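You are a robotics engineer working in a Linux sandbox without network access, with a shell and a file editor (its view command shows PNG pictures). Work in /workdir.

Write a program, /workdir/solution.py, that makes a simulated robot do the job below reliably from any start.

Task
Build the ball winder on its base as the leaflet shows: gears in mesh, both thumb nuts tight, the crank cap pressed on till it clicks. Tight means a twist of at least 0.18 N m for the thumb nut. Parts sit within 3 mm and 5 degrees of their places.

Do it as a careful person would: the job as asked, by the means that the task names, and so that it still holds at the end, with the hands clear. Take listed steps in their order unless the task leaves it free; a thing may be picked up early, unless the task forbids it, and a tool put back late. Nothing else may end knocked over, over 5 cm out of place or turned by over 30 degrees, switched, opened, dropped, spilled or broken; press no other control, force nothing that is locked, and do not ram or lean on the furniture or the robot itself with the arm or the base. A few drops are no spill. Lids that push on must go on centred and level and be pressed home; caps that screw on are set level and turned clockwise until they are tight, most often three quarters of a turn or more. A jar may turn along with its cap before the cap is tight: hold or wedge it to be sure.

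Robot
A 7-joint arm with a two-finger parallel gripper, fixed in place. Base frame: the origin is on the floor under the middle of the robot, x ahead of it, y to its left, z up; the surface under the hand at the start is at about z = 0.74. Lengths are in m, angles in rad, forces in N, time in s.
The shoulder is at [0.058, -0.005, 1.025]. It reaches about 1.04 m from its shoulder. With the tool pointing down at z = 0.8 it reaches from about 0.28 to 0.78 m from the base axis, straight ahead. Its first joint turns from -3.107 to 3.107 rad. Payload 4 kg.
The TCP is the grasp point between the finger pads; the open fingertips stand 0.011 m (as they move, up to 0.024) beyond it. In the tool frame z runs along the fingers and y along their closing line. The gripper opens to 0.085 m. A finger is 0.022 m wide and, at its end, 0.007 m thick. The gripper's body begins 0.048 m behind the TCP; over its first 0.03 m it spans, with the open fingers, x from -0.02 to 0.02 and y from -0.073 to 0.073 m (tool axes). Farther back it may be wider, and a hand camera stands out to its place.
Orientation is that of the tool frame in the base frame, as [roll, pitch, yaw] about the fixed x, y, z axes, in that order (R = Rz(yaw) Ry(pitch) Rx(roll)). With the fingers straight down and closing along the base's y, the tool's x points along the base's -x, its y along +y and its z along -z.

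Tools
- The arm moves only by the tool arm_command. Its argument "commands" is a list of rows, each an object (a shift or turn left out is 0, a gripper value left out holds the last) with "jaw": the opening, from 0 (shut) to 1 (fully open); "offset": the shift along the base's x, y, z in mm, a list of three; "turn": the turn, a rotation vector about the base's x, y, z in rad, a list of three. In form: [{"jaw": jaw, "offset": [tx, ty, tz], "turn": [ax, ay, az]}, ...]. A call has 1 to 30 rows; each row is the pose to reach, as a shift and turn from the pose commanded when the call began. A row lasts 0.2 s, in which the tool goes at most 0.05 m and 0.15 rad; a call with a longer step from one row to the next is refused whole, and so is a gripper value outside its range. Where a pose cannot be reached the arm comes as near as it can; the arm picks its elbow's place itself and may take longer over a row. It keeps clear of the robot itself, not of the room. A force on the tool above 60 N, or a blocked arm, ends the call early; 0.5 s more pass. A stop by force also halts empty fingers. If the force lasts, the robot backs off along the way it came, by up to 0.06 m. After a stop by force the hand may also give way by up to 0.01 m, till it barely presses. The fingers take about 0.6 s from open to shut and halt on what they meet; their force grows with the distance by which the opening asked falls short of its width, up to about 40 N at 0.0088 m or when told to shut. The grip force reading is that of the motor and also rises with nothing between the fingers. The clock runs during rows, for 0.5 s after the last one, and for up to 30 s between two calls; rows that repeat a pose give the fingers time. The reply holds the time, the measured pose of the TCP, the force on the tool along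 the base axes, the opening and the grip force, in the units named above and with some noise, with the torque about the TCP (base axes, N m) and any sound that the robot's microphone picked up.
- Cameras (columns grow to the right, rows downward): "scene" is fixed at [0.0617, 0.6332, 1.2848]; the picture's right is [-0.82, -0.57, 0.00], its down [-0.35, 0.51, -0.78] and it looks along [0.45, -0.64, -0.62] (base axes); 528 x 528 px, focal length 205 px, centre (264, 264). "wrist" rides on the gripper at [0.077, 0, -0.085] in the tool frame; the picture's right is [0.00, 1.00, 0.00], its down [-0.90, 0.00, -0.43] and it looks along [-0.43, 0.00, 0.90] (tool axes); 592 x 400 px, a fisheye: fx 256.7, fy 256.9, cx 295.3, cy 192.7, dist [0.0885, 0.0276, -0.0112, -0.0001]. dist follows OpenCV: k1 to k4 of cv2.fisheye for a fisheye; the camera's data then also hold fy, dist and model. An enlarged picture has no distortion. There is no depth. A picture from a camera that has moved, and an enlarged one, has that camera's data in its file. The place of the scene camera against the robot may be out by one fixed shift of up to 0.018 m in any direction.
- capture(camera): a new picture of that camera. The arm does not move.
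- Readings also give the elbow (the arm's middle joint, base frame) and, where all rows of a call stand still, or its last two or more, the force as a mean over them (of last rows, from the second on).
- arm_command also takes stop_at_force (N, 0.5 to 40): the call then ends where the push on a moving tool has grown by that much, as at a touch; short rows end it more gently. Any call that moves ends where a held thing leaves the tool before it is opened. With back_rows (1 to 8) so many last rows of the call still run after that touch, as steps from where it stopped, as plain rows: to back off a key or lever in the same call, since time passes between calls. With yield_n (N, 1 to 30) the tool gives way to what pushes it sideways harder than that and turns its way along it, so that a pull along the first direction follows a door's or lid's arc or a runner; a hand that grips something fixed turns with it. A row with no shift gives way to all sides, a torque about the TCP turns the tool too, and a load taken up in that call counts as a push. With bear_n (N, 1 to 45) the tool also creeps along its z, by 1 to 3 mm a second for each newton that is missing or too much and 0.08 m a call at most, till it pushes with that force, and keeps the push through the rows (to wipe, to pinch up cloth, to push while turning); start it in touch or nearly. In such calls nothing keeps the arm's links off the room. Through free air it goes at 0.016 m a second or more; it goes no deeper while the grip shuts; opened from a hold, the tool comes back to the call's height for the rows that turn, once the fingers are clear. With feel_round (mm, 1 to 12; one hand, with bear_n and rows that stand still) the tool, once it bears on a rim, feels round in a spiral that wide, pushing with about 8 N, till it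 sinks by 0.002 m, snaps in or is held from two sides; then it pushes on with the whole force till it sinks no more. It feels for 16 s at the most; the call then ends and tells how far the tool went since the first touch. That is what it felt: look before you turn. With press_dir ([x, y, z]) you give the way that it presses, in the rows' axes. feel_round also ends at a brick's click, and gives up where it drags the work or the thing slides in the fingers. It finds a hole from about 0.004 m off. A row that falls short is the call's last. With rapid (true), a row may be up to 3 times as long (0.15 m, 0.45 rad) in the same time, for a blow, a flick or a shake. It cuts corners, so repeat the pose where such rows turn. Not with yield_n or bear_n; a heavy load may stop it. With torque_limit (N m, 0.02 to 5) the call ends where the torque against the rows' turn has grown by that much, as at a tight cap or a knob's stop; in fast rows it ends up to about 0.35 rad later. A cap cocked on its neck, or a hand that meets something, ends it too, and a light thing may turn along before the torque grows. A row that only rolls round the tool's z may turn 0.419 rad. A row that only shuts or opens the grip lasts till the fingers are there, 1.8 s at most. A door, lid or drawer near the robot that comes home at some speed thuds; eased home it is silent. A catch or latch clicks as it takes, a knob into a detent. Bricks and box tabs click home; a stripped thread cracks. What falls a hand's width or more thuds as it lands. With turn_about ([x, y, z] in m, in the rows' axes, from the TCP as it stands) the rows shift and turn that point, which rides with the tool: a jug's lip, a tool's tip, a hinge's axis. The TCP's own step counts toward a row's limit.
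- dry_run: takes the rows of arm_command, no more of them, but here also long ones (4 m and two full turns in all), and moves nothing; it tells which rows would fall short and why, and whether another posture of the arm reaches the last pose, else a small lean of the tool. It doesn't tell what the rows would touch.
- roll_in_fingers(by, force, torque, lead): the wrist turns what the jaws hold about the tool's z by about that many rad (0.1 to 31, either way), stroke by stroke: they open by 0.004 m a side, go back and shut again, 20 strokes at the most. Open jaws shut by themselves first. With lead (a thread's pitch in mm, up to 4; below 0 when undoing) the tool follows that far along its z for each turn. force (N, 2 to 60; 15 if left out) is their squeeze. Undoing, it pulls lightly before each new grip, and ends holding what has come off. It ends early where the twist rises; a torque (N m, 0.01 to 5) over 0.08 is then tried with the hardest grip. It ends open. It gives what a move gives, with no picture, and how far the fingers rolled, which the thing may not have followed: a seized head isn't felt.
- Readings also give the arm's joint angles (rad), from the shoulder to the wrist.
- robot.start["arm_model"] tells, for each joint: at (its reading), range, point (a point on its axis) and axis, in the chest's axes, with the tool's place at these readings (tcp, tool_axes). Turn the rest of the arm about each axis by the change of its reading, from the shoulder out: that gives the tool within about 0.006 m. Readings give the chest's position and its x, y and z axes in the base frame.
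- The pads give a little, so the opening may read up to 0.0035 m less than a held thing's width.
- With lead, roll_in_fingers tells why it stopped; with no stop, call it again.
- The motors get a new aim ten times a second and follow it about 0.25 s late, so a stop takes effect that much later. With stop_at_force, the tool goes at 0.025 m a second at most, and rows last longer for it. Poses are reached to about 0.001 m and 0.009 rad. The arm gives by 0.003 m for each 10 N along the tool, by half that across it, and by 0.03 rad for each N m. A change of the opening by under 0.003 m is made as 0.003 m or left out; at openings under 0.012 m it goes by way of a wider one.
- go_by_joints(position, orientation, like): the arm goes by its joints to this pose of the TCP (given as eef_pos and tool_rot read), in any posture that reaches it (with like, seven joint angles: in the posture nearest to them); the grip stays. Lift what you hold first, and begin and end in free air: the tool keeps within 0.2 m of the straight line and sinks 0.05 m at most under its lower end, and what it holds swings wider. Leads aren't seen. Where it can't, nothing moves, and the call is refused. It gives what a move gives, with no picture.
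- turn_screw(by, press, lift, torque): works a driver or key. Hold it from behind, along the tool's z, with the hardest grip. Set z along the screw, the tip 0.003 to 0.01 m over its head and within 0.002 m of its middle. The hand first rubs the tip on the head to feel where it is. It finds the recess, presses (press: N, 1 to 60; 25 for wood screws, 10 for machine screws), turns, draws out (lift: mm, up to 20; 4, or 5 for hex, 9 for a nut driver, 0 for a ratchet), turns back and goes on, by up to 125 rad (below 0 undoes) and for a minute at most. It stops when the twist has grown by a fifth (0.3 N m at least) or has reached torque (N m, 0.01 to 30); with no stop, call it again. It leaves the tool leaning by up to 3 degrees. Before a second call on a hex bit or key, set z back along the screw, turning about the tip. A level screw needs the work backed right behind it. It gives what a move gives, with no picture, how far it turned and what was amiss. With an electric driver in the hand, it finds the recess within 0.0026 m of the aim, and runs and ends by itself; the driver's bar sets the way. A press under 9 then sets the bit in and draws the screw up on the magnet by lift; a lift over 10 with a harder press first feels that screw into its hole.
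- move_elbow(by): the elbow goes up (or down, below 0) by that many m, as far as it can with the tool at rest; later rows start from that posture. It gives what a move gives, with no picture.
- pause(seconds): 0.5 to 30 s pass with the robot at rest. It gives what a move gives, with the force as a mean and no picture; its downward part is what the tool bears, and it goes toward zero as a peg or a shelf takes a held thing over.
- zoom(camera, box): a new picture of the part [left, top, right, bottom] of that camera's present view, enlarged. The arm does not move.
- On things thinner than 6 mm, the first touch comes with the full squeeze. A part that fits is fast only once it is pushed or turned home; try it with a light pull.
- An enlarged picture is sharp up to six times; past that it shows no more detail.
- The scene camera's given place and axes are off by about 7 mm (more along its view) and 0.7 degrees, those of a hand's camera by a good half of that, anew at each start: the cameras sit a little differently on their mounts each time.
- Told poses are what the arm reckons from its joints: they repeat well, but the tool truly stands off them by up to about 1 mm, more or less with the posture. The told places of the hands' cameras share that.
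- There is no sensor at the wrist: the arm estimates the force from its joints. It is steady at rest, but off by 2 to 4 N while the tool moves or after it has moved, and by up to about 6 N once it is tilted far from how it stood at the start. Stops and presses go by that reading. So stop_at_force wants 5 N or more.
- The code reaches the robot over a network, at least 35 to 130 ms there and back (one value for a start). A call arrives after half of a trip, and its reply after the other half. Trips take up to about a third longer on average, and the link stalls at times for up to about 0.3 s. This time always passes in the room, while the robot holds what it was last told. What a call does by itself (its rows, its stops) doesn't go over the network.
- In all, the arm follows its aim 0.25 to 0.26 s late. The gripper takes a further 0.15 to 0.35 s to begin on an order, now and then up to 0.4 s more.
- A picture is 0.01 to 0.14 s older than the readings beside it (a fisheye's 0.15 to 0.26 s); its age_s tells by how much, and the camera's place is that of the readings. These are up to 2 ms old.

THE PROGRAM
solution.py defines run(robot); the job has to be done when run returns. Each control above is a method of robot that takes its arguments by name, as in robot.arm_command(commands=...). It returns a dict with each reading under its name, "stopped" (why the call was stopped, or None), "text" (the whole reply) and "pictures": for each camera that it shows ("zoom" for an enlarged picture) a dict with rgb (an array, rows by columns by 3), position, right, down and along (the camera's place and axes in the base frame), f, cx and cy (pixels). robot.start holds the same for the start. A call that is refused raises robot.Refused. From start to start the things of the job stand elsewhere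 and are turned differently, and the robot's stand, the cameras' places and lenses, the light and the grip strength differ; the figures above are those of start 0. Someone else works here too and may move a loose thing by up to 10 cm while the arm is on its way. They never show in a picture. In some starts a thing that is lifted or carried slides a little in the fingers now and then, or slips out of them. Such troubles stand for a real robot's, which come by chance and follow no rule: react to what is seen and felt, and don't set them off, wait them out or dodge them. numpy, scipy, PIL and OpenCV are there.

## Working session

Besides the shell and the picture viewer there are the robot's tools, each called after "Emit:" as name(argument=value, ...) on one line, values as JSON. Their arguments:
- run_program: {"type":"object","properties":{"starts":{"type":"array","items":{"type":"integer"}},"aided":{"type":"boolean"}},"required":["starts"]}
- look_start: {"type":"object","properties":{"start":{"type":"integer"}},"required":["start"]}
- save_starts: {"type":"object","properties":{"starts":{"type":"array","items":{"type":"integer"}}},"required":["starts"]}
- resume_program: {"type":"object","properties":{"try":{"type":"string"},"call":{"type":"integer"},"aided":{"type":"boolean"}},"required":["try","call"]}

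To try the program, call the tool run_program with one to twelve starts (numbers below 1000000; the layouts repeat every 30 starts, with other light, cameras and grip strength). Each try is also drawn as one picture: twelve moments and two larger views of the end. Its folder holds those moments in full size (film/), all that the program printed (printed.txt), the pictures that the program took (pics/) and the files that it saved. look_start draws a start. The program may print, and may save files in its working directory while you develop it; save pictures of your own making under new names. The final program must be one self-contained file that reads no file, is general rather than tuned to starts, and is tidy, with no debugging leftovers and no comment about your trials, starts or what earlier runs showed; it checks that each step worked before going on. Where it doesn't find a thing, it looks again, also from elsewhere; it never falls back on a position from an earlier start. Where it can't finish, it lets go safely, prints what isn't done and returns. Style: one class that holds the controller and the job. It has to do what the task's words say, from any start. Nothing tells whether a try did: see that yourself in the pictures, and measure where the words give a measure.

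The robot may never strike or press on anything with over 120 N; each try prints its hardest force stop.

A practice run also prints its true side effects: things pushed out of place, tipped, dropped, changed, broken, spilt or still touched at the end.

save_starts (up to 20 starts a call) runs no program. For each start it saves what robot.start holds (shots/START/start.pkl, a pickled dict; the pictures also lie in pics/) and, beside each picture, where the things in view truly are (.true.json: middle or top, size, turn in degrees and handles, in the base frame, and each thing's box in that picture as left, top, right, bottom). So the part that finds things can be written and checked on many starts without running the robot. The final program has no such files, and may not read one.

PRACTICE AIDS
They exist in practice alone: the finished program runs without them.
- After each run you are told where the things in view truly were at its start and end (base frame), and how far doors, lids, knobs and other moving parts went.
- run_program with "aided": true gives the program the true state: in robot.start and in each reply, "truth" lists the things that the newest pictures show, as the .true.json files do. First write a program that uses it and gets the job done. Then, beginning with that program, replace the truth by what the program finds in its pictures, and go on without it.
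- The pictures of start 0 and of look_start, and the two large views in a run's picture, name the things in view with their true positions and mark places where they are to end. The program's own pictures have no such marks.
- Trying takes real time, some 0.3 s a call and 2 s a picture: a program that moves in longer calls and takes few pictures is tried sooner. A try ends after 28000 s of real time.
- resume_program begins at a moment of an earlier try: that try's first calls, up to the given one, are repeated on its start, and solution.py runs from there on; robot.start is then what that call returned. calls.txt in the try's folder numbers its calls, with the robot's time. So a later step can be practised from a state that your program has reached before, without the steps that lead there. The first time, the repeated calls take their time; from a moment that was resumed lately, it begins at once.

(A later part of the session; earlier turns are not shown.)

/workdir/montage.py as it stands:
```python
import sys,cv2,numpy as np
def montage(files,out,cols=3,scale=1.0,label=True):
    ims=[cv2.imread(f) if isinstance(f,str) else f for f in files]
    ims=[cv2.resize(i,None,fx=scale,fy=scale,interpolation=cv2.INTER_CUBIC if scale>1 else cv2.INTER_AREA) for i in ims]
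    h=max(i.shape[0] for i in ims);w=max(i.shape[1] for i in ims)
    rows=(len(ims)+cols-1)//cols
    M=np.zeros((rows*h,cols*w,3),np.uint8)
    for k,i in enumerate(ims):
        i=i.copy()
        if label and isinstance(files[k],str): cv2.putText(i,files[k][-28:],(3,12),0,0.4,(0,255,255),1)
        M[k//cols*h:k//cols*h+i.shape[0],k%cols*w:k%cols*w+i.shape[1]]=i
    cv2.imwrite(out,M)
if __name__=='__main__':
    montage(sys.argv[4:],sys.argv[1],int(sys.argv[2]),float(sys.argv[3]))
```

Emit:
run_program(starts=[0], aided=true)

```text
start 0: the program ran to its end; ended at 6 s after 15 calls; force stops 0; side effects: none; picture: runs/005_start0/film.png
truly, at the start (base frame, m): large gear middle [0.504, 0.449, 0.76], turned -165.0 degrees; middle gear middle [0.489, 0.553, 0.75], turned 160.0 degrees; small gear middle [0.359, 0.232, 0.76], turned 38.0 degrees; bridge plate middle [0.708, 0.37, 0.754], turned -79.0 degrees; spacer middle [0.619, 0.005, 0.752], turned 91.0 degrees; spacer middle [0.495, 0.194, 0.752], turned 163.0 degrees; crank middle [0.645, -0.093, 0.764], turned -35.0 degrees; winding cone middle [0.388, 0.038, 0.784], turned 52.0 degrees; yarn guide middle [0.598, -0.187, 0.791], turned -72.0 degrees; thumb nut middle [0.697, -0.198, 0.747], turned 111.0 degrees; thumb nut middle [0.503, -0.04, 0.747], turned 179.0 degrees; crank cap middle [0.708, 0.01, 0.748], turned 44.0 degrees; leaflet middle [0.884, 0.15, 0.873], turned -90.0 degrees
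truly, at the end (base frame, m): large gear middle [0.504, 0.449, 0.76], turned -165.0 degrees; middle gear middle [0.489, 0.553, 0.75], turned 160.0 degrees; small gear middle [0.359, 0.232, 0.76], turned 38.0 degrees; bridge plate middle [0.708, 0.37, 0.754], turned -79.0 degrees; spacer middle [0.619, 0.005, 0.752], turned 91.0 degrees; spacer middle [0.495, 0.194, 0.752], turned 163.0 degrees; crank middle [0.645, -0.093, 0.764], turned -35.0 degrees; winding cone middle [0.388, 0.038, 0.784], turned 52.0 degrees; yarn guide middle [0.598, -0.187, 0.791], turned -72.0 degrees; thumb nut middle [0.697, -0.198, 0.747], turned 111.0 degrees; thumb nut middle [0.503, -0.04, 0.747], turned 179.0 degrees; crank cap middle [0.708, 0.01, 0.748], turned 44.0 degrees; leaflet middle [0.884, 0.15, 0.873], turned -90.0 degrees; plate rest middle [0.708, 0.37, 0.746], turned -79.0 degrees
```

```bash
cd /workdir; ls runs/005_start0/pics/*.png; python3 - <<'E'
import cv2,glob
from montage import montage
f=sorted(glob.glob('runs/005_start0/pics/*zoom.png'))
montage([cv2.rotate(cv2.imread(x),cv2.ROTATE_180) for x in f[:6]],'/tmp/m.png',3)
montage(f[6:]+['runs/005_start0/pics/010_wrist.png'],'/tmp/m2.png',3)
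E
```

```text
runs/005_start0/pics/000_scene.png
runs/005_start0/pics/000_wrist.png
runs/005_start0/pics/002_wrist.png
runs/005_start0/pics/003_zoom.png
runs/005_start0/pics/004_zoom.png
runs/005_start0/pics/005_zoom.png
runs/005_start0/pics/006_zoom.png
runs/005_start0/pics/007_zoom.png
runs/005_start0/pics/008_zoom.png
runs/005_start0/pics/011_wrist.png
runs/005_start0/pics/012_zoom.png
runs/005_start0/pics/013_zoom.png
runs/005_start0/pics/014_zoom.png
runs/005_start0/pics/015_zoom.png
runs/005_start0/pics/016_zoom.png[ WARN:0@0.296] global loadsave.cpp:275 findDecoder imread_('runs/005_start0/pics/010_wrist.png'): can't open/read file: check file path/integrity
Traceback (most recent call last):
  File "<stdin>", line 5, in <module>
  File "/workdir/montage.py", line 4, in montage
    ims=[cv2.resize(i,None,fx=scale,fy=scale,interpolation=cv2.INTER_CUBIC if scale>1 else cv2.INTER_AREA) for i in ims]
         ~~~~~~~~~~^^^^^^^^^^^^^^^^^^^^^^^^^^^^^^^^^^^^^^^^^^^^^^^^^^^^^^^^^^^^^^^^^^^^^^^^^^^^^^^^^^^^^^^
cv2.error: OpenCV(4.12.0) /io/opencv/modules/imgproc/src/resize.cpp:4208: error: (-215:Assertion failed) !ssize.empty() in function 'resize'
```

View /tmp/m.png

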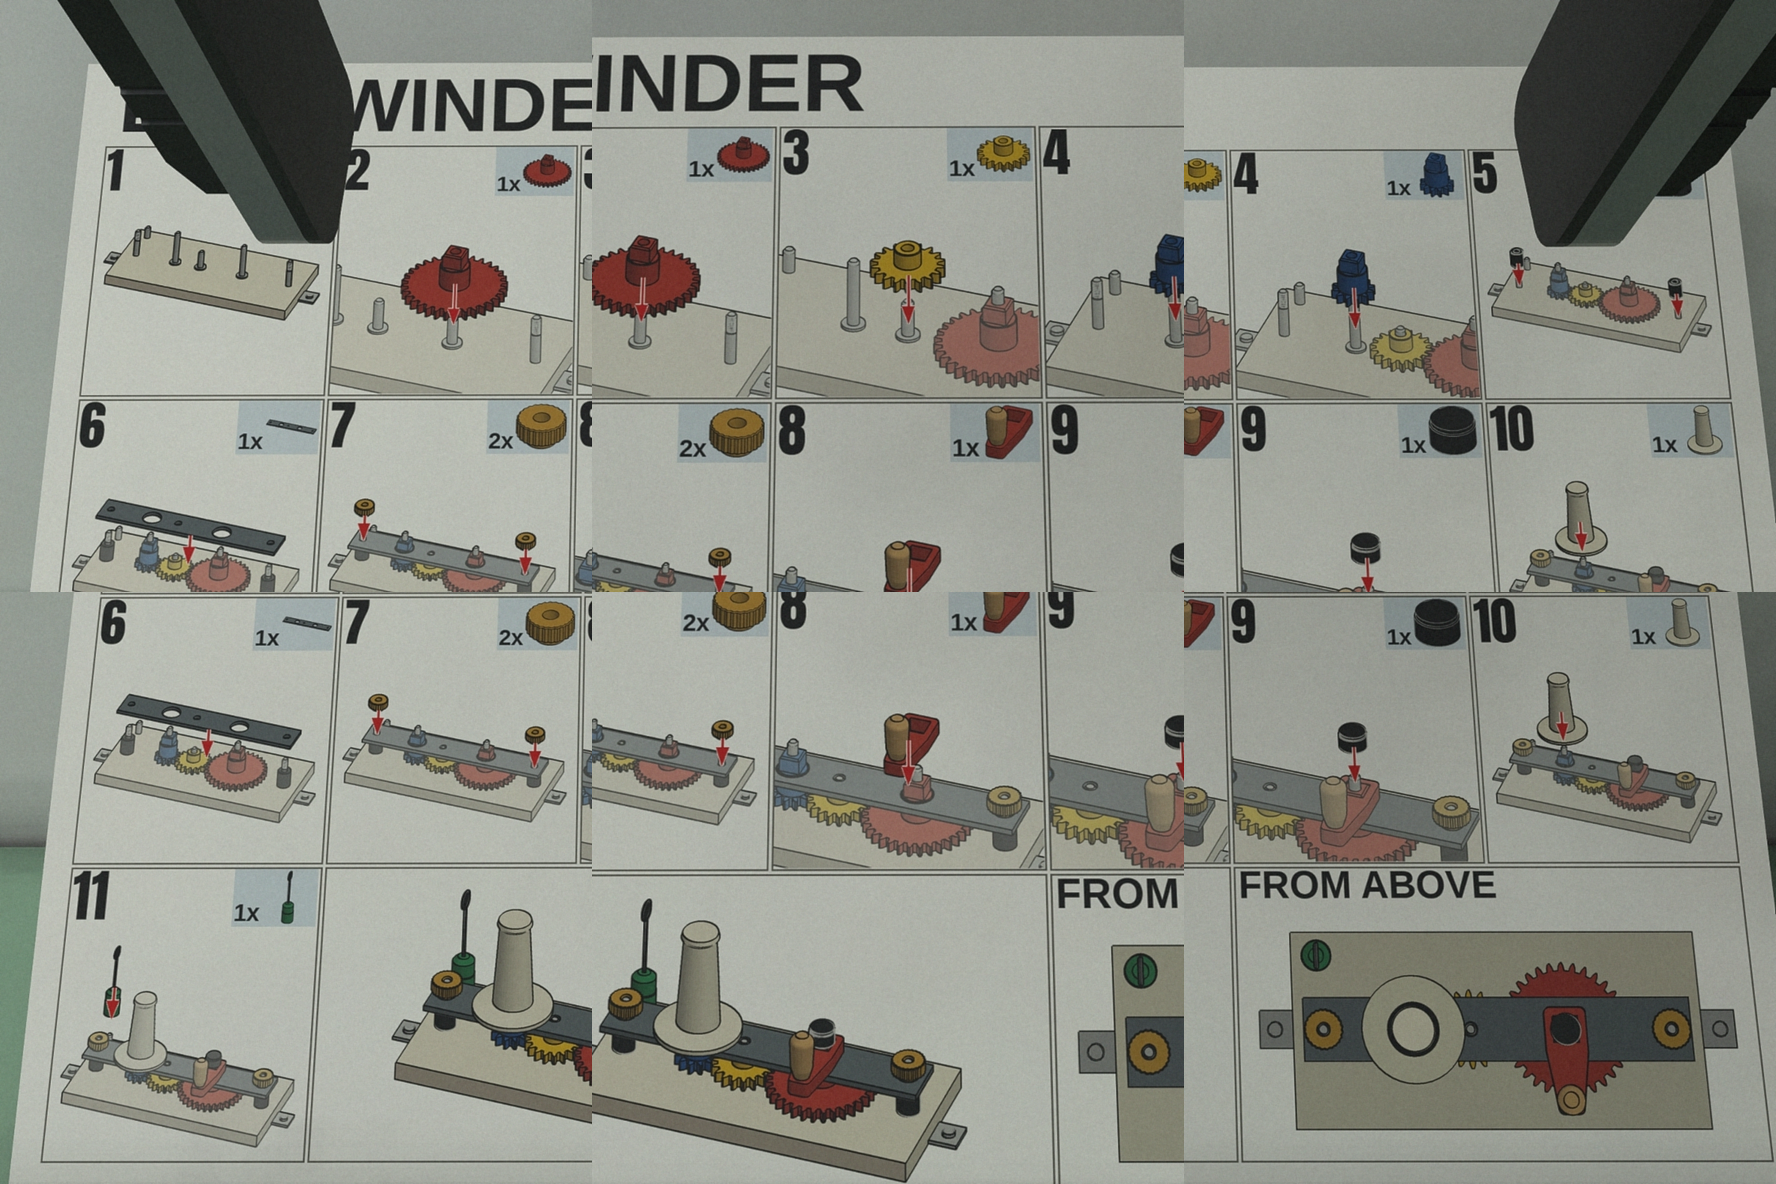

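View /tmp/m2.png

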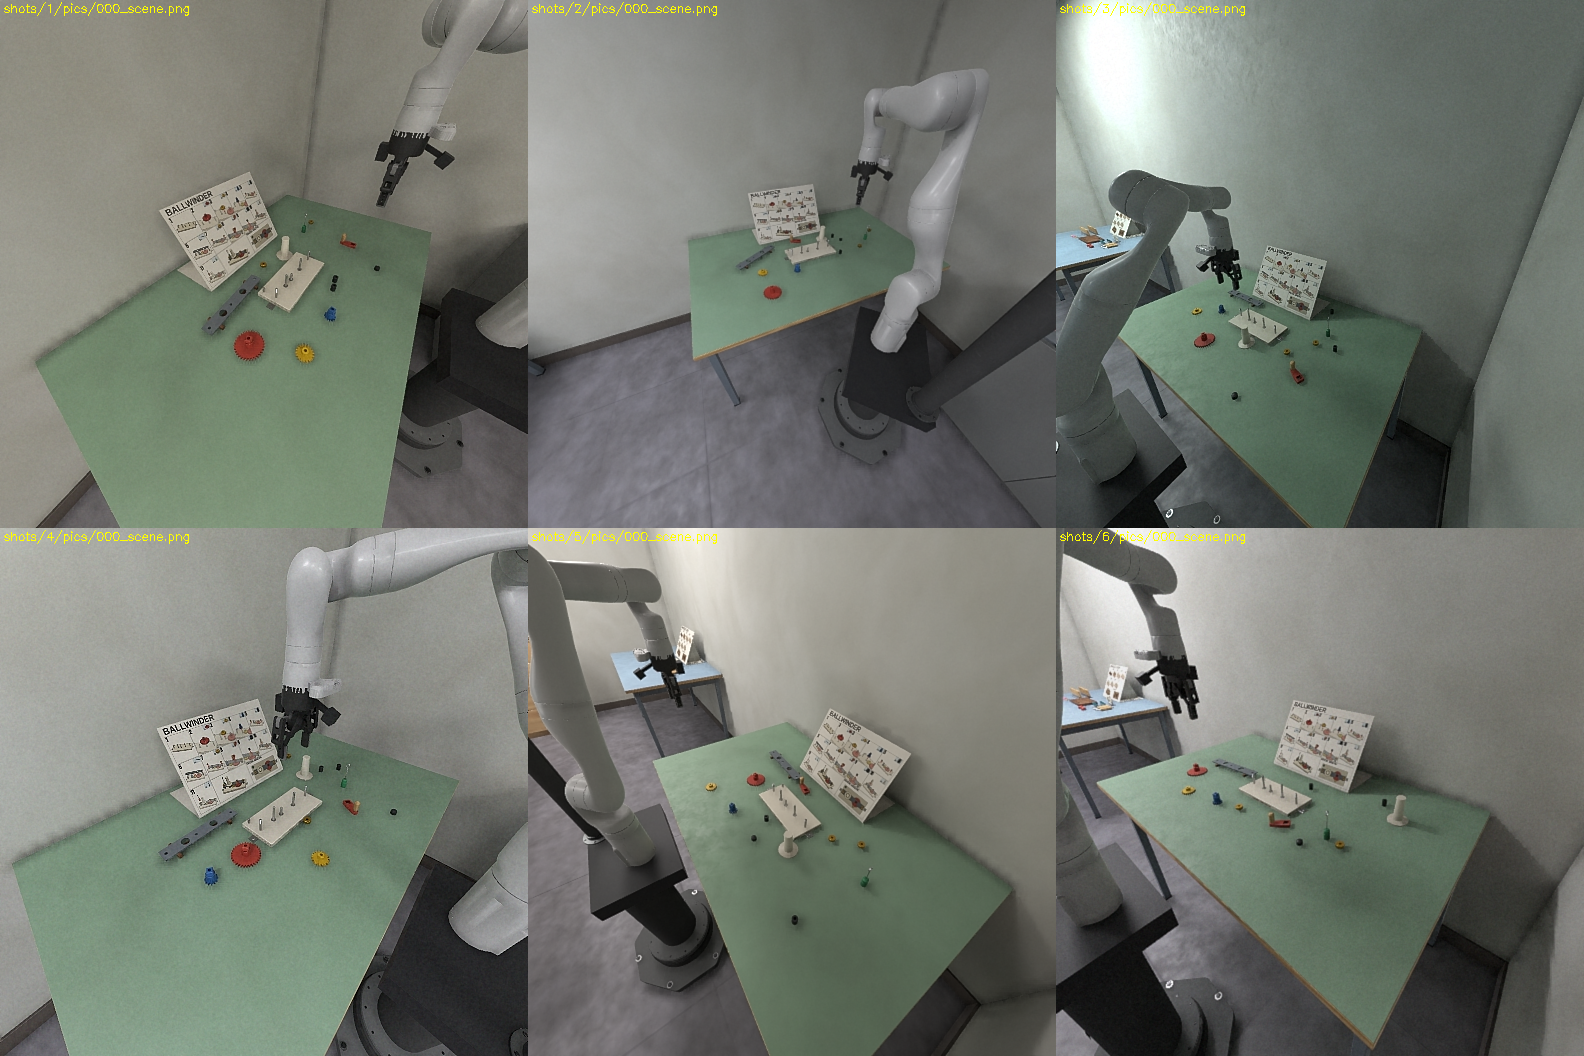

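```bash
cd /workdir; python3 - <<'E'
import cv2,glob
from montage import montage
f=sorted(glob.glob('runs/005_start0/pics/*zoom.png'))
montage(f[6:]+['runs/005_start0/pics/011_wrist.png'],'/tmp/m2.png',3)
E
cat runs/005_start0/calls.txt; cat runs/005_start0/pics/012_zoom.json
```

```text
1 2.5 s arm_command
2 2.5 s capture
3 2.6 s zoom
4 2.6 s zoom
5 2.7 s zoom
6 2.8 s zoom
7 2.8 s zoom
8 2.9 s zoom
9 5.2 s arm_command
10 5.3 s capture
11 5.3 s zoom
12 5.4 s zoom
13 5.5 s zoom
14 5.5 s zoom
15 5.6 s zoom
{"position": [0.5227, 0.1193, 0.9831], "right": [-0.0029, 1.0, 0.0026], "down": [0.9008, 0.0014, 0.4341], "along": [0.4341, 0.0036, -0.9008], "f": 1305.6, "cx": 845.1, "cy": 442.6, "age_s": 0.215}
```

View /tmp/m2.png

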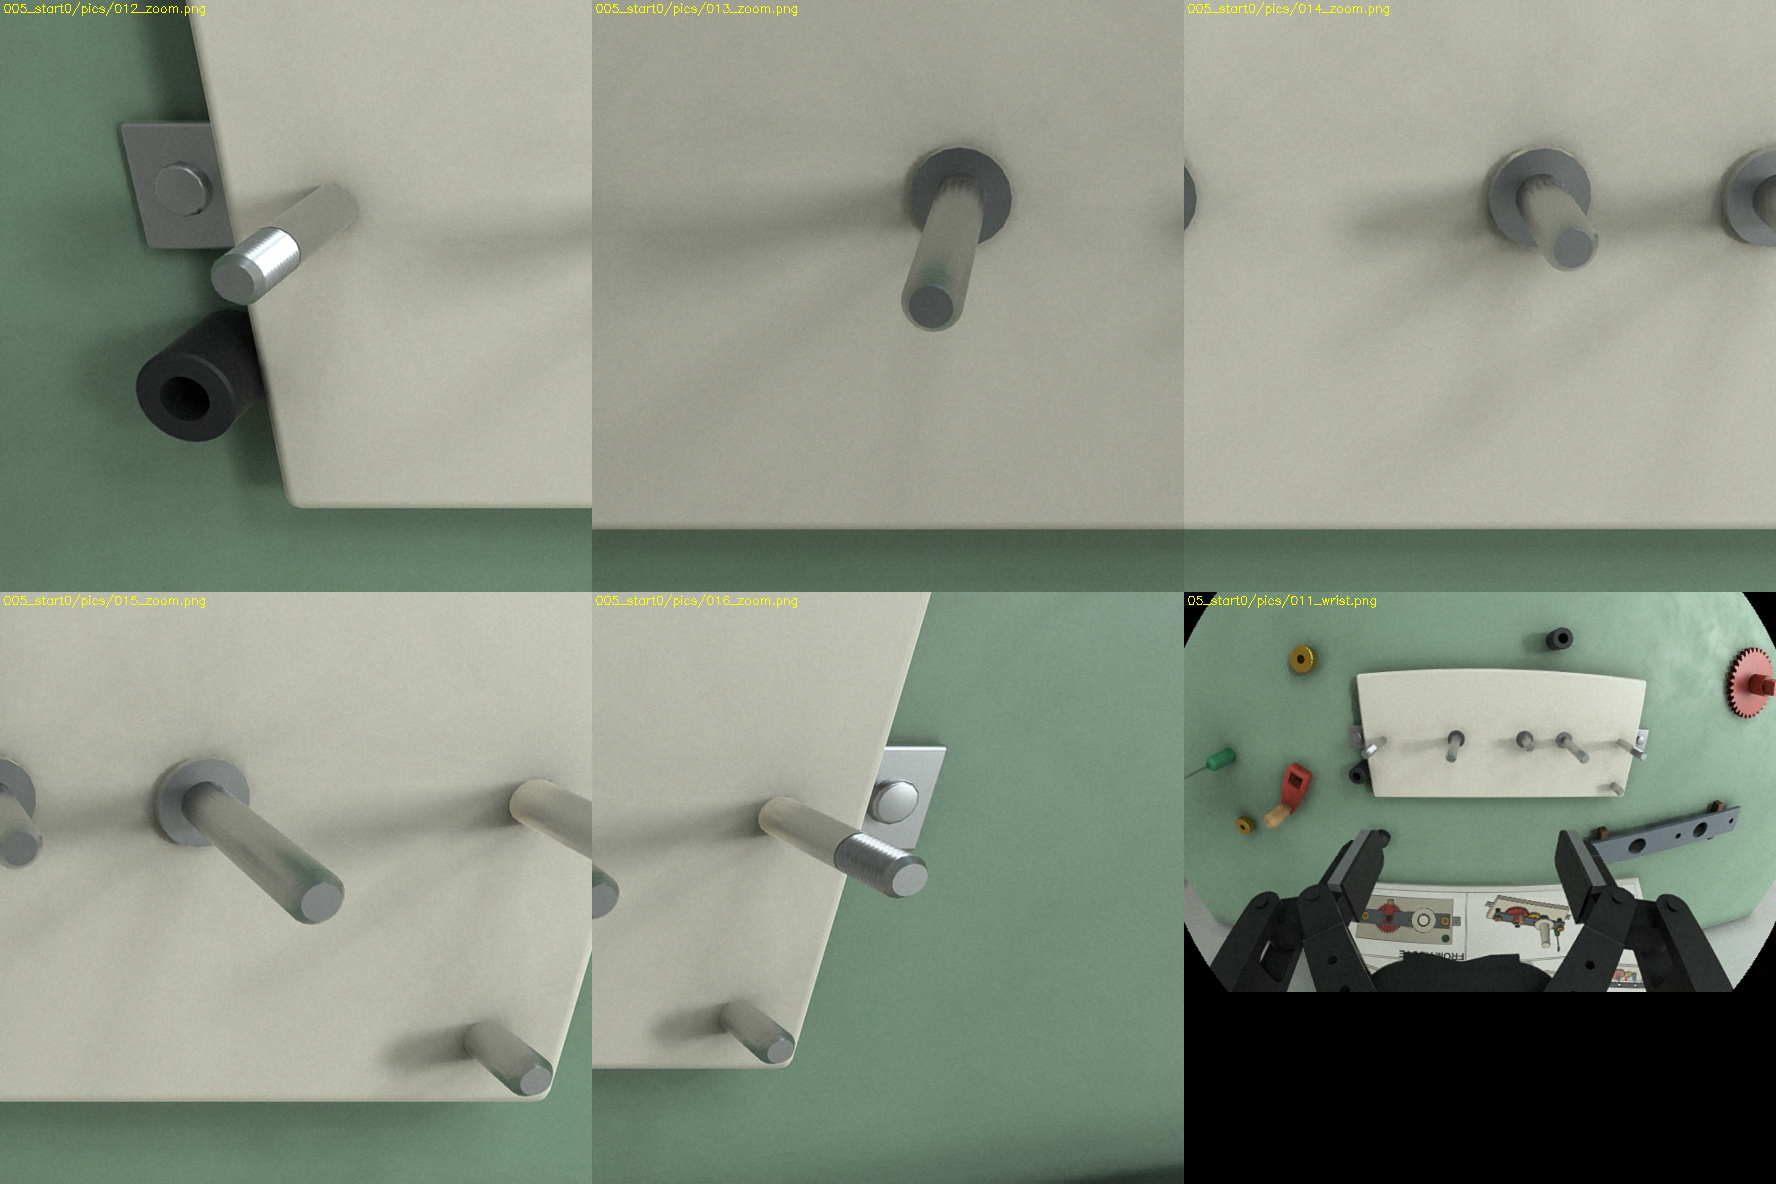

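```bash
cd /workdir; python3 - <<'E'
import json,pickle,numpy as np,collections
S=collections.defaultdict(list)
for s in range(40):
    T={}
    for c in('scene','wrist'):
        for x in json.load(open(f'/workdir/shots/{s}/pics/000_{c}.true.json'))['things']:
            T[(x['name'],tuple(x['centre']))]=x
    for x in T.values(): S[x['name']].append((s,x))
    if s<30: print(s,' '.join(f"{x['name'][:3]+x['name'].split()[-1][:2]}({x['centre'][0]:.2f},{x['centre'][1]:.2f})" for x in T.values()), [ (x['yaw']) for x in T.values() if x['name'] in('bridge plate','leaflet')])
for n,l in S.items():
    print(n,len(l),collections.Counter((tuple(x['size']),tuple(x['foot_top_z']),x['tilt']) for s,x in l))
    r=[np.hypot(*x['centre'][:2]) for s,x in l]; print('   r',min(r),max(r), set(k for s,x in l for k in x))
E
```

```text
0 large(0.50,0.45) midge(0.49,0.55) smage(0.36,0.23) bripl(0.71,0.37) spasp(0.62,0.01) spasp(0.49,0.19) cracr(0.65,-0.09) winco(0.39,0.04) yargu(0.60,-0.19) thunu(0.70,-0.20) thunu(0.50,-0.04) craca(0.71,0.01) leale(0.88,0.15) [-79.0, -90.0]
1 large(0.61,0.44) midge(0.48,0.37) smage(0.47,0.23) bripl(0.74,0.35) spasp(0.51,0.07) spasp(0.50,0.12) cracr(0.54,-0.17) winco(0.73,0.05) yargu(0.75,-0.16) thunu(0.77,0.15) craca(0.40,-0.08) [-86.0]
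2 large(0.55,-0.05) midge(0.65,-0.15) smage(0.50,-0.24) bripl(0.74,-0.25) spasp(0.41,-0.63) spasp(0.32,-0.47) cracr(0.60,-0.49) winco(0.46,-0.58) yargu(0.21,-0.68) thunu(0.23,-0.58) thunu(0.20,-0.80) craca(0.35,-0.61) [-107.0]
3 large(0.44,0.22) midge(0.54,0.45) smage(0.61,0.34) bripl(0.76,0.34) spasp(0.92,-0.14) spasp(0.70,-0.28) cracr(0.52,-0.23) winco(0.53,0.06) yargu(0.77,-0.21) thunu(0.69,-0.19) thunu(0.58,-0.13) craca(0.34,-0.11) leale(0.91,0.13) [-90.0, -91.0]
4 large(0.56,0.20) midge(0.40,0.07) smage(0.57,0.32) bripl(0.71,0.24) spasp(0.60,-0.38) spasp(0.64,-0.32) cracr(0.44,-0.18) winco(0.68,-0.24) yargu(0.52,-0.28) thunu(0.51,-0.02) thunu(0.82,-0.32) craca(0.32,-0.26) leale(0.86,-0.01) plare(0.71,0.24) [-90.0, -91.0]
5 large(0.56,0.14) midge(0.37,0.20) smage(0.40,0.02) bripl(0.73,0.16) spasp(0.38,-0.46) spasp(0.49,-0.10) cracr(0.71,-0.03) winco(0.48,-0.25) yargu(0.61,-0.48) thunu(0.64,-0.30) thunu(0.71,-0.38) craca(0.41,-0.15) [-93.0]
6 large(0.56,0.46) midge(0.45,0.33) smage(0.47,0.18) bripl(0.68,0.36) spasp(0.77,-0.02) spasp(0.84,-0.29) cracr(0.53,-0.09) winco(0.79,-0.37) yargu(0.57,-0.25) thunu(0.50,0.08) thunu(0.56,-0.30) craca(0.50,-0.20) [-85.0]
7 large(0.57,0.43) midge(0.74,0.52) smage(0.46,0.54) bripl(0.69,0.28) spasp(0.51,-0.17) spasp(0.42,-0.21) cracr(0.60,-0.36) winco(0.78,-0.30) yargu(0.68,-0.30) thunu(0.68,-0.02) craca(0.47,0.16) [-92.0]
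8 large(0.51,0.42) midge(0.55,0.57) smage(0.63,0.63) bripl(0.69,0.43) spasp(0.48,0.14) spasp(0.67,0.09) cracr(0.65,-0.22) winco(0.46,-0.26) yargu(0.64,-0.07) thunu(0.54,-0.13) thunu(0.59,-0.12) craca(0.66,0.02) [-86.0]
9 large(0.47,0.17) midge(0.45,0.49) smage(0.77,0.47) bripl(0.61,0.47) spasp(0.48,0.05) spasp(0.45,-0.09) cracr(0.80,-0.13) winco(0.41,-0.24) yargu(0.61,-0.23) thunu(0.48,-0.01) thunu(0.54,-0.07) craca(0.65,-0.12) [-116.0]
10 large(0.56,0.26) midge(0.52,0.05) smage(0.65,0.34) bripl(0.74,0.14) spasp(0.83,-0.40) spasp(0.41,-0.30) cracr(0.66,-0.35) winco(0.64,-0.53) yargu(0.54,-0.28) thunu(0.52,-0.46) thunu(0.75,-0.33) craca(0.73,-0.24) [-93.0]
11 large(0.46,0.38) midge(0.61,0.43) smage(0.56,0.26) bripl(0.72,0.30) spasp(0.51,0.02) spasp(0.70,-0.20) cracr(0.35,-0.07) winco(0.68,-0.12) yargu(0.50,-0.18) craca(0.78,-0.20) plare(0.72,0.30) [-94.0]
12 large(0.47,-0.07) midge(0.35,0.10) smage(0.58,0.20) bripl(0.69,0.19) spasp(0.84,-0.44) spasp(0.65,-0.41) cracr(0.50,-0.41) winco(0.68,-0.01) yargu(0.69,-0.47) thunu(0.54,-0.53) thunu(0.64,-0.54) craca(0.75,-0.17) [-88.0]
13 large(0.49,0.46) midge(0.37,0.28) smage(0.62,0.62) bripl(0.73,0.45) spasp(0.56,-0.18) spasp(0.46,-0.10) cracr(0.55,-0.28) winco(0.72,-0.24) yargu(0.64,-0.24) thunu(0.53,0.04) thunu(0.59,-0.07) craca(0.57,0.00) [-101.0]
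14 large(0.43,0.13) midge(0.63,0.42) smage(0.75,0.03) bripl(0.74,0.25) spasp(0.84,-0.26) spasp(0.59,-0.31) cracr(0.72,-0.37) winco(0.53,-0.15) yargu(0.66,-0.23) thunu(0.56,0.10) thunu(0.34,-0.18) craca(0.50,-0.22) plare(0.74,0.25) [-75.0]
15 large(0.42,0.20) midge(0.52,0.35) smage(0.54,0.25) bripl(0.70,0.28) spasp(0.44,-0.14) spasp(0.69,-0.38) cracr(0.72,-0.13) winco(0.47,-0.07) yargu(0.65,-0.36) thunu(0.68,-0.02) thunu(0.80,-0.26) craca(0.71,-0.21) [-89.0]
16 large(0.50,0.49) midge(0.60,0.37) smage(0.36,0.16) bripl(0.71,0.39) spasp(0.63,-0.28) spasp(0.69,0.13) cracr(0.39,-0.09) winco(0.45,0.10) yargu(0.47,-0.18) thunu(0.52,-0.02) thunu(0.65,-0.03) craca(0.71,-0.02) [-90.0]
17 large(0.43,0.19) midge(0.51,0.50) smage(0.53,0.37) bripl(0.69,0.48) spasp(0.67,0.14) spasp(0.47,-0.03) cracr(0.34,0.06) winco(0.69,-0.00) yargu(0.45,-0.16) thunu(0.73,-0.12) thunu(0.42,0.10) craca(0.49,-0.22) [-94.0]
18 large(0.41,0.20) midge(0.54,0.32) smage(0.60,0.52) bripl(0.65,0.30) spasp(0.47,-0.10) spasp(0.41,0.05) cracr(0.67,0.06) winco(0.68,-0.10) yargu(0.66,-0.24) thunu(0.47,0.00) thunu(0.52,-0.24) craca(0.64,-0.19) [-67.0]
19 large(0.52,0.02) midge(0.54,0.28) smage(0.50,0.18) bripl(0.70,0.19) spasp(0.79,-0.06) spasp(0.57,-0.49) cracr(0.73,-0.18) winco(0.49,-0.21) yargu(0.74,-0.29) thunu(0.62,-0.37) thunu(0.51,-0.12) craca(0.88,-0.48) plare(0.70,0.19) [-62.0]
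20 large(0.43,0.13) midge(0.57,0.36) smage(0.41,0.25) bripl(0.70,0.37) spasp(0.63,-0.08) spasp(0.51,0.08) cracr(0.35,-0.16) winco(0.52,-0.10) yargu(0.66,-0.30) thunu(0.67,0.06) thunu(0.49,-0.35) craca(0.55,-0.24) [-102.0]
21 large(0.55,0.47) midge(0.42,0.53) smage(0.49,0.34) bripl(0.71,0.37) spasp(0.44,0.28) spasp(0.51,0.09) cracr(0.67,-0.01) winco(0.61,-0.26) yargu(0.70,-0.15) thunu(0.42,0.11) thunu(0.31,0.14) craca(0.44,0.17) [-87.0]
22 large(0.48,0.11) midge(0.47,0.24) smage(0.57,0.26) bripl(0.73,0.25) spasp(0.74,-0.42) cracr(0.69,-0.31) winco(0.46,-0.04) yargu(0.57,-0.39) thunu(0.49,-0.29) thunu(0.74,-0.14) craca(0.68,-0.15) plare(0.73,0.25) [-87.0]
23 large(0.49,-0.09) midge(0.53,0.05) smage(0.50,0.35) bripl(0.66,0.26) spasp(0.73,-0.23) spasp(0.60,-0.40) cracr(0.74,-0.04) winco(0.63,-0.27) yargu(0.75,-0.30) thunu(0.46,-0.30) thunu(0.52,-0.17) craca(0.65,-0.45) plare(0.66,0.26) [-94.0]
24 large(0.43,0.33) midge(0.67,0.59) smage(0.43,0.56) bripl(0.69,0.37) spasp(0.66,0.04) spasp(0.72,0.00) cracr(0.74,-0.21) winco(0.58,-0.03) yargu(0.67,-0.08) thunu(0.52,-0.16) thunu(0.53,-0.21) craca(0.64,-0.19) [-88.0]
25 large(0.51,0.36) midge(0.54,0.51) smage(0.61,0.57) bripl(0.70,0.26) spasp(0.38,0.07) cracr(0.66,-0.09) winco(0.43,-0.20) yargu(0.70,-0.14) thunu(0.67,-0.01) thunu(0.47,-0.05) craca(0.69,0.09) [-101.0]
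26 large(0.54,0.30) midge(0.41,0.09) smage(0.57,0.52) bripl(0.75,0.39) spasp(0.70,-0.14) spasp(0.65,-0.12) cracr(0.58,-0.36) winco(0.56,-0.12) yargu(0.77,-0.17) thunu(0.72,0.01) thunu(0.55,0.11) craca(0.52,-0.00) [-82.0]
27 large(0.38,0.24) midge(0.57,0.66) smage(0.48,0.35) bripl(0.69,0.49) spasp(0.69,0.22) spasp(0.43,0.14) cracr(0.49,-0.17) winco(0.79,-0.09) yargu(0.69,-0.14) thunu(0.54,-0.07) thunu(0.39,-0.09) craca(0.49,0.03) [-81.0]
28 large(0.61,0.35) midge(0.51,0.24) smage(0.40,0.11) bripl(0.69,0.08) spasp(0.53,0.12) spasp(0.61,-0.43) cracr(0.71,-0.18) winco(0.74,-0.34) yargu(0.54,-0.45) thunu(0.72,-0.12) thunu(0.49,-0.10) craca(0.49,-0.18) [-85.0]
29 large(0.51,0.14) midge(0.65,0.24) smage(0.65,0.13) bripl(0.76,0.17) spasp(0.59,-0.44) spasp(0.46,-0.11) cracr(0.46,-0.48) winco(0.75,-0.05) yargu(0.72,-0.40) thunu(0.54,-0.13) thunu(0.43,-0.16) craca(0.78,-0.30) [-83.0]
large gear 40 Counter({((0.084, 0.084, 0.041), (0.74, 0.781), 0): 40})
   r 0.4496053825300582 0.7509620496403263 {'tilt', 'foot_top_z', 'centre', 'name', 'yaw', 'size', 'box'}
middle gear 40 Counter({((0.049, 0.049, 0.021), (0.74, 0.761), 0): 40})
   r 0.35988470375941234 0.9071367041411124 {'tilt', 'foot_top_z', 'centre', 'name', 'yaw', 'size', 'box'}
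small gear 40 Counter({((0.034, 0.034, 0.041), (0.74, 0.781), 0): 40})
   r 0.394361509277972 0.9034555882831209 {'tilt', 'foot_top_z', 'centre', 'name', 'yaw', 'size', 'box'}
bridge plate 40 Counter({((0.256, 0.04, 0.005), (0.752, 0.757), 0): 40})
   r 0.6914137690269121 0.8616832364622165 {'tilt', 'foot_top_z', 'centre', 'name', 'yaw', 'size', 'box'}
spacer 76 Counter({((0.018, 0.018, 0.024), (0.74, 0.764), 0): 76})
   r 0.38864508230517986 0.945653213392732 {'tilt', 'foot_top_z', 'centre', 'name', 'yaw', 'size', 'box'}
crank 40 Counter({((0.067, 0.027, 0.048), (0.74, 0.788), 0): 40})
   r 0.3472232711095269 0.8108495544797445 {'tilt', 'foot_top_z', 'centre', 'name', 'yaw', 'size', 'box'}
winding cone 40 Counter({((0.068, 0.068, 0.088), (0.74, 0.828), 0): 40})
   r 0.3897601826764761 0.8754941461826001 {'tilt', 'foot_top_z', 'centre', 'name', 'yaw', 'size', 'box'}
yarn guide 40 Counter({((0.02, 0.02, 0.101), (0.74, 0.841), 0): 40})
   r 0.4773311219688069 0.8298704718207536 {'tilt', 'foot_top_z', 'centre', 'name', 'yaw', 'size', 'box'}
thumb nut 75 Counter({((0.026, 0.026, 0.015), (0.74, 0.755), 0): 75})
   r 0.34258575568753585 0.8759823057573708 {'tilt', 'foot_top_z', 'centre', 'name', 'yaw', 'size', 'box'}
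crank cap 39 Counter({((0.02, 0.02, 0.016), (0.74, 0.756), 0): 39})
   r 0.36146507438478753 1.004957710553036 {'tilt', 'foot_top_z', 'centre', 'name', 'yaw', 'size', 'box'}
leaflet 3 Counter({((0.42, 0.193, 0.265), (0.74, 1.005), 0): 3})
   r 0.8650283232357192 0.9166995145629783 {'tilt', 'foot_top_z', 'centre', 'name', 'yaw', 'size', 'box'}
plate rest 10 Counter({((0.19, 0.06, 0.012), (0.74, 0.752), 0): 10})
   r 0.7075485849042453 0.8180427861670806 {'tilt', 'foot_top_z', 'centre', 'name', 'yaw', 'size', 'box'}
```

```bash
cd /workdir; cat > lib0.py <<'E'
import numpy as np, cv2, pickle, json
from scipy.spatial.transform import Rotation as Rot
D=Rot.from_euler('xyz',[np.pi,0,np.pi])
def ori(yaw,tilt=0.0):
    return Rot.from_rotvec([0,0,yaw])*Rot.from_rotvec([0,-tilt,0])*D
class Ex:
    def __init__(s,robot):
        s.r=robot; st=robot.start
        s.p=np.array(st['eef_pos']); s.R=Rot.from_euler('xyz',st['tool_rot']); s.last=st
        s.log=[]
    def move(s,pt,Rt=None,jaw=None,step=0.04,hold=2,**kw):
        Rt=s.R if Rt is None else Rt
        d=np.array(pt)-s.p; rv=(Rt*s.R.inv()).as_rotvec()
        n=int(max(1,np.ceil(np.linalg.norm(d)/step),np.ceil(np.linalg.norm(rv)/0.14)))
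        rows=[{'offset':list(d*1000*(k+1)/n),'turn':list(rv*(k+1)/n)} for k in range(n)]
        if jaw is not None:
            for r in rows: r['jaw']=jaw
        rows+= [rows[-1]]*hold
        r=s.r.arm_command(commands=rows[:30],**kw); s.last=r
        s.p=np.array(pt,float);s.R=Rt
        if r['stopped']:
            s.p=np.array(r['eef_pos']); s.R=Rot.from_euler('xyz',r['tool_rot'])
        return r
    def brief(s,tag=''):
        r=s.last
        print(tag,r['time'],r['eef_pos'],r['tool_rot'],'F',r['wrist_force'],r.get('mean force'),'M',r['moment'],'w',r['gripper_width'],r['grip_force'],'q',r['joint angles'],r['stopped'])
    def px(s,P):
        r=s.last; R=Rot.from_euler('xyz',r['tool_rot']).as_matrix()
        t=R.T@(np.array(P)-r['eef_pos'])-[0.077,0,-0.085]
        v=np.array([t[1],t@[-0.9024,0,-0.4308],t@[-0.4308,0,0.9024]])
        return cv2.fisheye.projectPoints(v.reshape(1,1,3),np.zeros(3),np.zeros(3),np.array([[256.7,0,295.3],[0,256.9,192.7],[0,0,1]]),np.array([0.0885,0.0276,-0.0112,-0.0001]))[0].ravel()
    def zoomat(s,P,half,tag=''):
        uv=s.px(P); uv=np.clip(uv,half,[592-half,400-half])
        z=s.r.zoom(camera='wrist',box=[int(uv[0]-half),int(uv[1]-half),int(uv[0]+half),int(uv[1]+half)])
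        s.log.append((tag,z['pictures']['zoom'],{k:v for k,v in s.last.items() if k!='pictures'})); return z
    def cap(s,tag='',camera='wrist'):
        z=s.r.capture(camera=camera); s.log.append((tag,z['pictures'][camera],{k:v for k,v in s.last.items() if k!='pictures'})); return z
    def save(s): pickle.dump(s.log,open('log.pkl','wb'))
E
cat lib0.py - > solution.py <<'E'
def run(robot):
    e=Ex(robot)
    T=robot.start['truth']; print(T[:2] if isinstance(T,list) else T)
    P={'large':[0.504,0.449,0.76],'middle':[0.489,0.553,0.75],'small':[0.359,0.232,0.76],'plate':[0.708,0.37,0.754],'spacer':[0.495,0.194,0.752],'cone':[0.388,0.038,0.784],'nut':[0.503,-0.04,0.747],'guide':[0.598,-0.187,0.791],'crank':[0.645,-0.093,0.764],'cap':[0.708,0.01,0.748]}
    for n,c in P.items():
        c=np.array(c); az=np.arctan2(c[1],c[0]-0.06)
        if n=='plate': az=0.2
        u=np.array([np.cos(az),np.sin(az),0])
        big={'large':70,'cone':75,'guide':75,'crank':65,'plate':170}.get(n,50)
        e.move(c*[1,1,0]-0.02*u+[0,0,0.88 if n not in('cone','guide') else 0.9]-(0.05*u if n=='plate' else 0),ori(az)); e.brief(n); e.zoomat(c,big,n+'_a')
        e.move(c*[1,1,0]-0.12*u+[0,0,0.86],ori(az,0.3)); e.brief(n); e.zoomat(c,big-(10 if big>60 else 0),n+'_b')
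        if n!='plate':
            e.move(c*[1,1,0]+(0.07 if n!='cap' else 0.03)*u+[0,0,0.87 if n not in('cone','guide') else 0.9],ori(az)); e.brief(n); e.zoomat(c,big,n+'_c')
    e.save()
E
```

```text
(no output)
```

Emit:
run_program(starts=[0], aided=true)

```text
start 0: the program ran to its end; ended at 61 s after 58 calls; force stops 0; side effects: none; picture: runs/006_start0/film.png
truly, at the start (base frame, m): large gear middle [0.504, 0.449, 0.76], turned -165.0 degrees; middle gear middle [0.489, 0.553, 0.75], turned 160.0 degrees; small gear middle [0.359, 0.232, 0.76], turned 38.0 degrees; bridge plate middle [0.708, 0.37, 0.754], turned -79.0 degrees; spacer middle [0.619, 0.005, 0.752], turned 91.0 degrees; spacer middle [0.495, 0.194, 0.752], turned 163.0 degrees; crank middle [0.645, -0.093, 0.764], turned -35.0 degrees; winding cone middle [0.388, 0.038, 0.784], turned 52.0 degrees; yarn guide middle [0.598, -0.187, 0.791], turned -72.0 degrees; thumb nut middle [0.697, -0.198, 0.747], turned 111.0 degrees; thumb nut middle [0.503, -0.04, 0.747], turned 179.0 degrees; crank cap middle [0.708, 0.01, 0.748], turned 44.0 degrees; leaflet middle [0.884, 0.15, 0.873], turned -90.0 degrees
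truly, at the end (base frame, m): large gear middle [0.504, 0.449, 0.76], turned -165.0 degrees; middle gear middle [0.489, 0.553, 0.75], turned 160.0 degrees; small gear middle [0.359, 0.232, 0.76], turned 38.0 degrees; bridge plate middle [0.708, 0.37, 0.754], turned -79.0 degrees; spacer middle [0.619, 0.005, 0.752], turned 91.0 degrees; spacer middle [0.495, 0.194, 0.752], turned 163.0 degrees; crank middle [0.645, -0.093, 0.764], turned -35.0 degrees; winding cone middle [0.388, 0.038, 0.784], turned 52.0 degrees; yarn guide middle [0.598, -0.187, 0.791], turned -72.0 degrees; thumb nut middle [0.697, -0.198, 0.747], turned 111.0 degrees; thumb nut middle [0.503, -0.04, 0.747], turned 179.0 degrees; crank cap middle [0.708, 0.01, 0.748], turned 44.0 degrees; leaflet middle [0.884, 0.15, 0.873], turned -90.0 degrees; plate rest middle [0.708, 0.37, 0.746], turned -79.0 degrees
1 q [-1.148, 0.471, -1.592, 2.529, 0.956, 0.66, 2.063] None
cone 36.6 [0.4829, 0.043, 0.9132] [-3.138, -0.116, -3.026] F [0.6, 0.5, 0.5] [0.62, 0.52, 0.26] M [-0.14, -0.06, 0.03] w 0.0851 0.1 q [-0.574, 0.85, -1.239, 1.641, 0.763, 1.367, 2.449] None
nut 38.3 [0.509, -0.0415, 0.8936] [3.14, -0.119, 3.052] F [0.5, 1.6, -0.6] [0.71, 0.9, -0.78] M [-0.39, 0.24, 0.11] w 0.0851 0.0 q [-0.712, 0.895, -1.169, 1.573, 0.775, 1.351, 2.473] None
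nut 39.9 [0.4092, -0.0322, 0.8733] [3.141, 0.185, 3.049] F [1.7, -0.4, -1.0] [1.32, -0.08, -0.85] M [0.17, 0.06, 0.02] w 0.0851 0.0 q [-1.0, 0.623, -1.286, 2.224, 1.0, 0.791, 2.121] None
nut 41.9 [0.5977, -0.0496, 0.8832] [3.138, -0.115, 3.051] F [-1.9, -0.9, -0.8] [-0.8, -0.42, -0.67] M [0.06, -0.27, 0.11] w 0.0851 0.0 q [-0.555, 1.025, -1.089, 1.227, 0.82, 1.468, 2.597] None
guide 43.7 [0.6047, -0.1839, 0.9137] [3.14, -0.114, 2.81] F [1.0, 0.4, -1.1] [1.42, 0.48, 0.1] M [-0.11, 0.11, 0.08] w 0.0851 0.0 q [-0.709, 1.035, -1.058, 1.012, 0.799, 1.583, 2.684] None
guide 45.5 [0.5099, -0.151, 0.8732] [-3.14, 0.185, 2.805] F [2.1, 0.6, -1.0] [1.68, 0.43, -1.37] M [0.02, 0.16, 0.03] w 0.0851 0.0 q [-1.012, 0.784, -1.121, 1.847, 0.977, 0.934, 2.279] None
guide 48.2 [0.6891, -0.2131, 0.913] [3.142, -0.113, 2.806] F [-0.5, 1.0, 1.0] [0.02, 0.99, 1.01] M [-0.14, -0.02, 0.04] w 0.0851 0.1 q [-0.428, 1.237, -0.946, 0.293, 0.871, 1.836, 2.99] None
crank 50.1 [0.6507, -0.0936, 0.8934] [-3.138, -0.114, 2.978] F [1.2, -1.0, -1.2] [0.86, -0.53, -1.15] M [0.12, 0.2, 0.06] w 0.0851 0.0 q [-0.494, 1.098, -1.038, 0.915, 0.834, 1.595, 2.717] None
crank 51.9 [0.5521, -0.0773, 0.8734] [3.141, 0.182, 2.985] F [0.2, -0.1, 0.8] [0.4, 0.21, 0.16] M [0.13, 0.08, 0.15] w 0.0851 0.0 q [-0.819, 0.833, -1.124, 1.761, 0.986, 0.986, 2.32] None
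crank 54.5 [0.7333, -0.1058, 0.8822] [3.138, -0.101, 2.986] F [1.0, 0.8, 0.2] None M [-0.17, 0.08, 0.2] w 0.0851 0.1 q [-0.215, 1.326, -1.112, 0.166, 1.068, 1.84, 3.047] None
cap 56.2 [0.7068, 0.0074, 0.8929] [3.138, -0.105, -3.122] F [1.3, 0.8, 0.1] [0.82, 0.59, 0.16] M [-0.06, 0.11, 0.15] w 0.0851 0.1 q [-0.22, 1.234, -1.189, 0.588, 1.038, 1.751, 2.833] None
cap 58.2 [0.6066, 0.006, 0.8728] [3.138, 0.194, -3.128] F [2.2, 1.6, -0.3] [1.63, 1.45, -1.07] M [-0.13, 0.25, 0.13] w 0.0851 0.0 q [-0.637, 1.014, -1.281, 1.602, 1.147, 1.175, 2.302] None
cap 60.8 [0.7476, 0.0081, 0.8822] [3.139, -0.084, -3.126] F [1.1, -0.1, -2.5] None M [-0.02, -0.04, 0.03] w 0.0851 0.1 q [-0.038, 1.332, -1.119, 0.145, 1.084, 1.829, 3.061] None
```

```bash
cd /workdir; ls runs/*/ | tail -12
```

```text
pics
printed.txt
solution.py

runs/006_start0/:
calls.txt
film
film.png
log.pkl
pics
printed.txt
solution.py
```

```bash
cd /workdir; head -12 runs/006_start0/printed.txt | cut -c1-260; python3 - <<'E'
import cv2,glob,pickle
from montage import montage
L=pickle.load(open('runs/006_start0/log.pkl','rb'))
ims=[cv2.cvtColor(p['rgb'],cv2.COLOR_RGB2BGR) for t,p,r in L]
print([t for t,p,r in L])
montage(ims[:12],'/tmp/m.png',4,0.75)
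montage(ims[12:],'/tmp/m2.png',5,0.62)
E
```

```text
[{'name': 'large gear', 'centre': [0.504, 0.449, 0.76], 'size': [0.084, 0.084, 0.041], 'yaw': -165.0, 'tilt': 0, 'foot_top_z': [0.74, 0.781]}, {'name': 'middle gear', 'centre': [0.489, 0.553, 0.75], 'size': [0.049, 0.049, 0.021], 'yaw': 160.0, 'tilt': 0, 'foot
large 3.2 [0.4897, 0.4345, 0.8805] [-3.138, 0.0, -2.351] F [0.5, 0.5, -0.8] [0.44, 0.39, -0.32] M [-0.09, -0.11, 0.09] w 0.0851 0.1 q [0.443, 1.014, -0.887, 1.059, 0.74, 1.36, 2.726] None
large 5.0 [0.4199, 0.3634, 0.8601] [3.138, 0.298, -2.347] F [1.0, 1.7, -0.6] [1.26, 1.59, -0.38] M [-0.27, 0.12, 0.07] w 0.0851 0.0 q [0.199, 0.724, -0.906, 1.862, 0.993, 0.696, 2.295] None
large 7.5 [0.5535, 0.4989, 0.8703] [3.14, 0.0, -2.347] F [2.2, 0.1, -0.3] [1.84, 0.65, -0.87] M [-0.04, 0.16, 0.26] w 0.0851 0.1 q [0.658, 1.25, -0.864, 0.412, 0.805, 1.613, 2.969] None
middle 9.1 [0.4764, 0.537, 0.8806] [-3.142, 0.002, -2.233] F [2.6, 0.0, -1.0] [1.53, 0.17, -0.87] M [0.16, 0.38, 0.11] w 0.0851 0.1 q [0.709, 1.171, -0.874, 0.616, 0.785, 1.545, 2.882] None
middle 11.1 [0.415, 0.458, 0.8602] [-3.141, 0.3, -2.227] F [2.0, 1.9, 0.7] [1.56, 1.14, -0.36] M [-0.28, 0.32, 0.17] w 0.0851 0.0 q [0.391, 0.84, -0.897, 1.627, 0.97, 0.81, 2.4] None
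middle 13.8 [0.51, 0.5797, 0.8677] [3.138, 0.054, -2.234] F [1.1, 0.5, -0.1] None M [-0.13, 0.2, 0.06] w 0.0851 0.0 q [0.864, 1.346, -1.045, 0.14, 1.025, 1.669, 3.063] None
small 17.6 [0.3215, 0.1907, 0.8784] [-3.14, 0.056, -2.484] F [1.5, 1.8, -1.1] [0.97, 1.17, -1.41] M [-0.24, 0.32, 0.08] w 0.0851 0.1 q [-0.278, 0.634, -1.304, 2.173, 0.836, 0.911, 2.274] None
small 18.7 [0.2715, 0.1524, 0.8654] [-3.141, 0.239, -2.478] F [2.2, 0.2, 0.3] None M [-0.06, 0.36, 0.2] w 0.0851 0.0 q [-0.504, 0.438, -1.415, 2.529, 1.08, 0.545, 2.011] None
small 20.7 [0.4215, 0.2698, 0.8754] [3.138, -0.059, -2.478] F [0.7, 1.3, -1.7] [0.86, 0.75, -0.87] M [-0.14, 0.09, 0.15] w 0.0851 0.0 q [-0.003, 0.894, -1.166, 1.658, 0.831, 1.246, 2.443] None
plate 23.1 [0.6468, 0.35, 0.8855] [3.14, -0.063, -2.937] F [0.9, -1.0, -1.6] [0.98, -0.97, -1.02] M [0.19, 0.1, 0.04] w 0.0851 0.0 q [0.403, 1.253, -0.937, 0.37, 0.845, 1.714, 2.642] None
plate 25.1 [0.5979, 0.3408, 0.8665] [3.142, 0.239, -2.943] F [0.6, 1.1, 0.7] [0.84, 0.97, 0.31] M [-0.14, 0.12, 0.03] w 0.0851 0.1 q [0.176, 0.983, -0.937, 1.288, 0.998, 1.114, 2.126] None
['large_a', 'large_b', 'large_c', 'middle_a', 'middle_b', 'middle_c', 'small_a', 'small_b', 'small_c', 'plate_a', 'plate_b', 'spacer_a', 'spacer_b', 'spacer_c', 'cone_a', 'cone_b', 'cone_c', 'nut_a', 'nut_b', 'nut_c', 'guide_a', 'guide_b', 'guide_c', 'crank_a', 'crank_b', 'crank_c', 'cap_a', 'cap_b', 'cap_c']
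```

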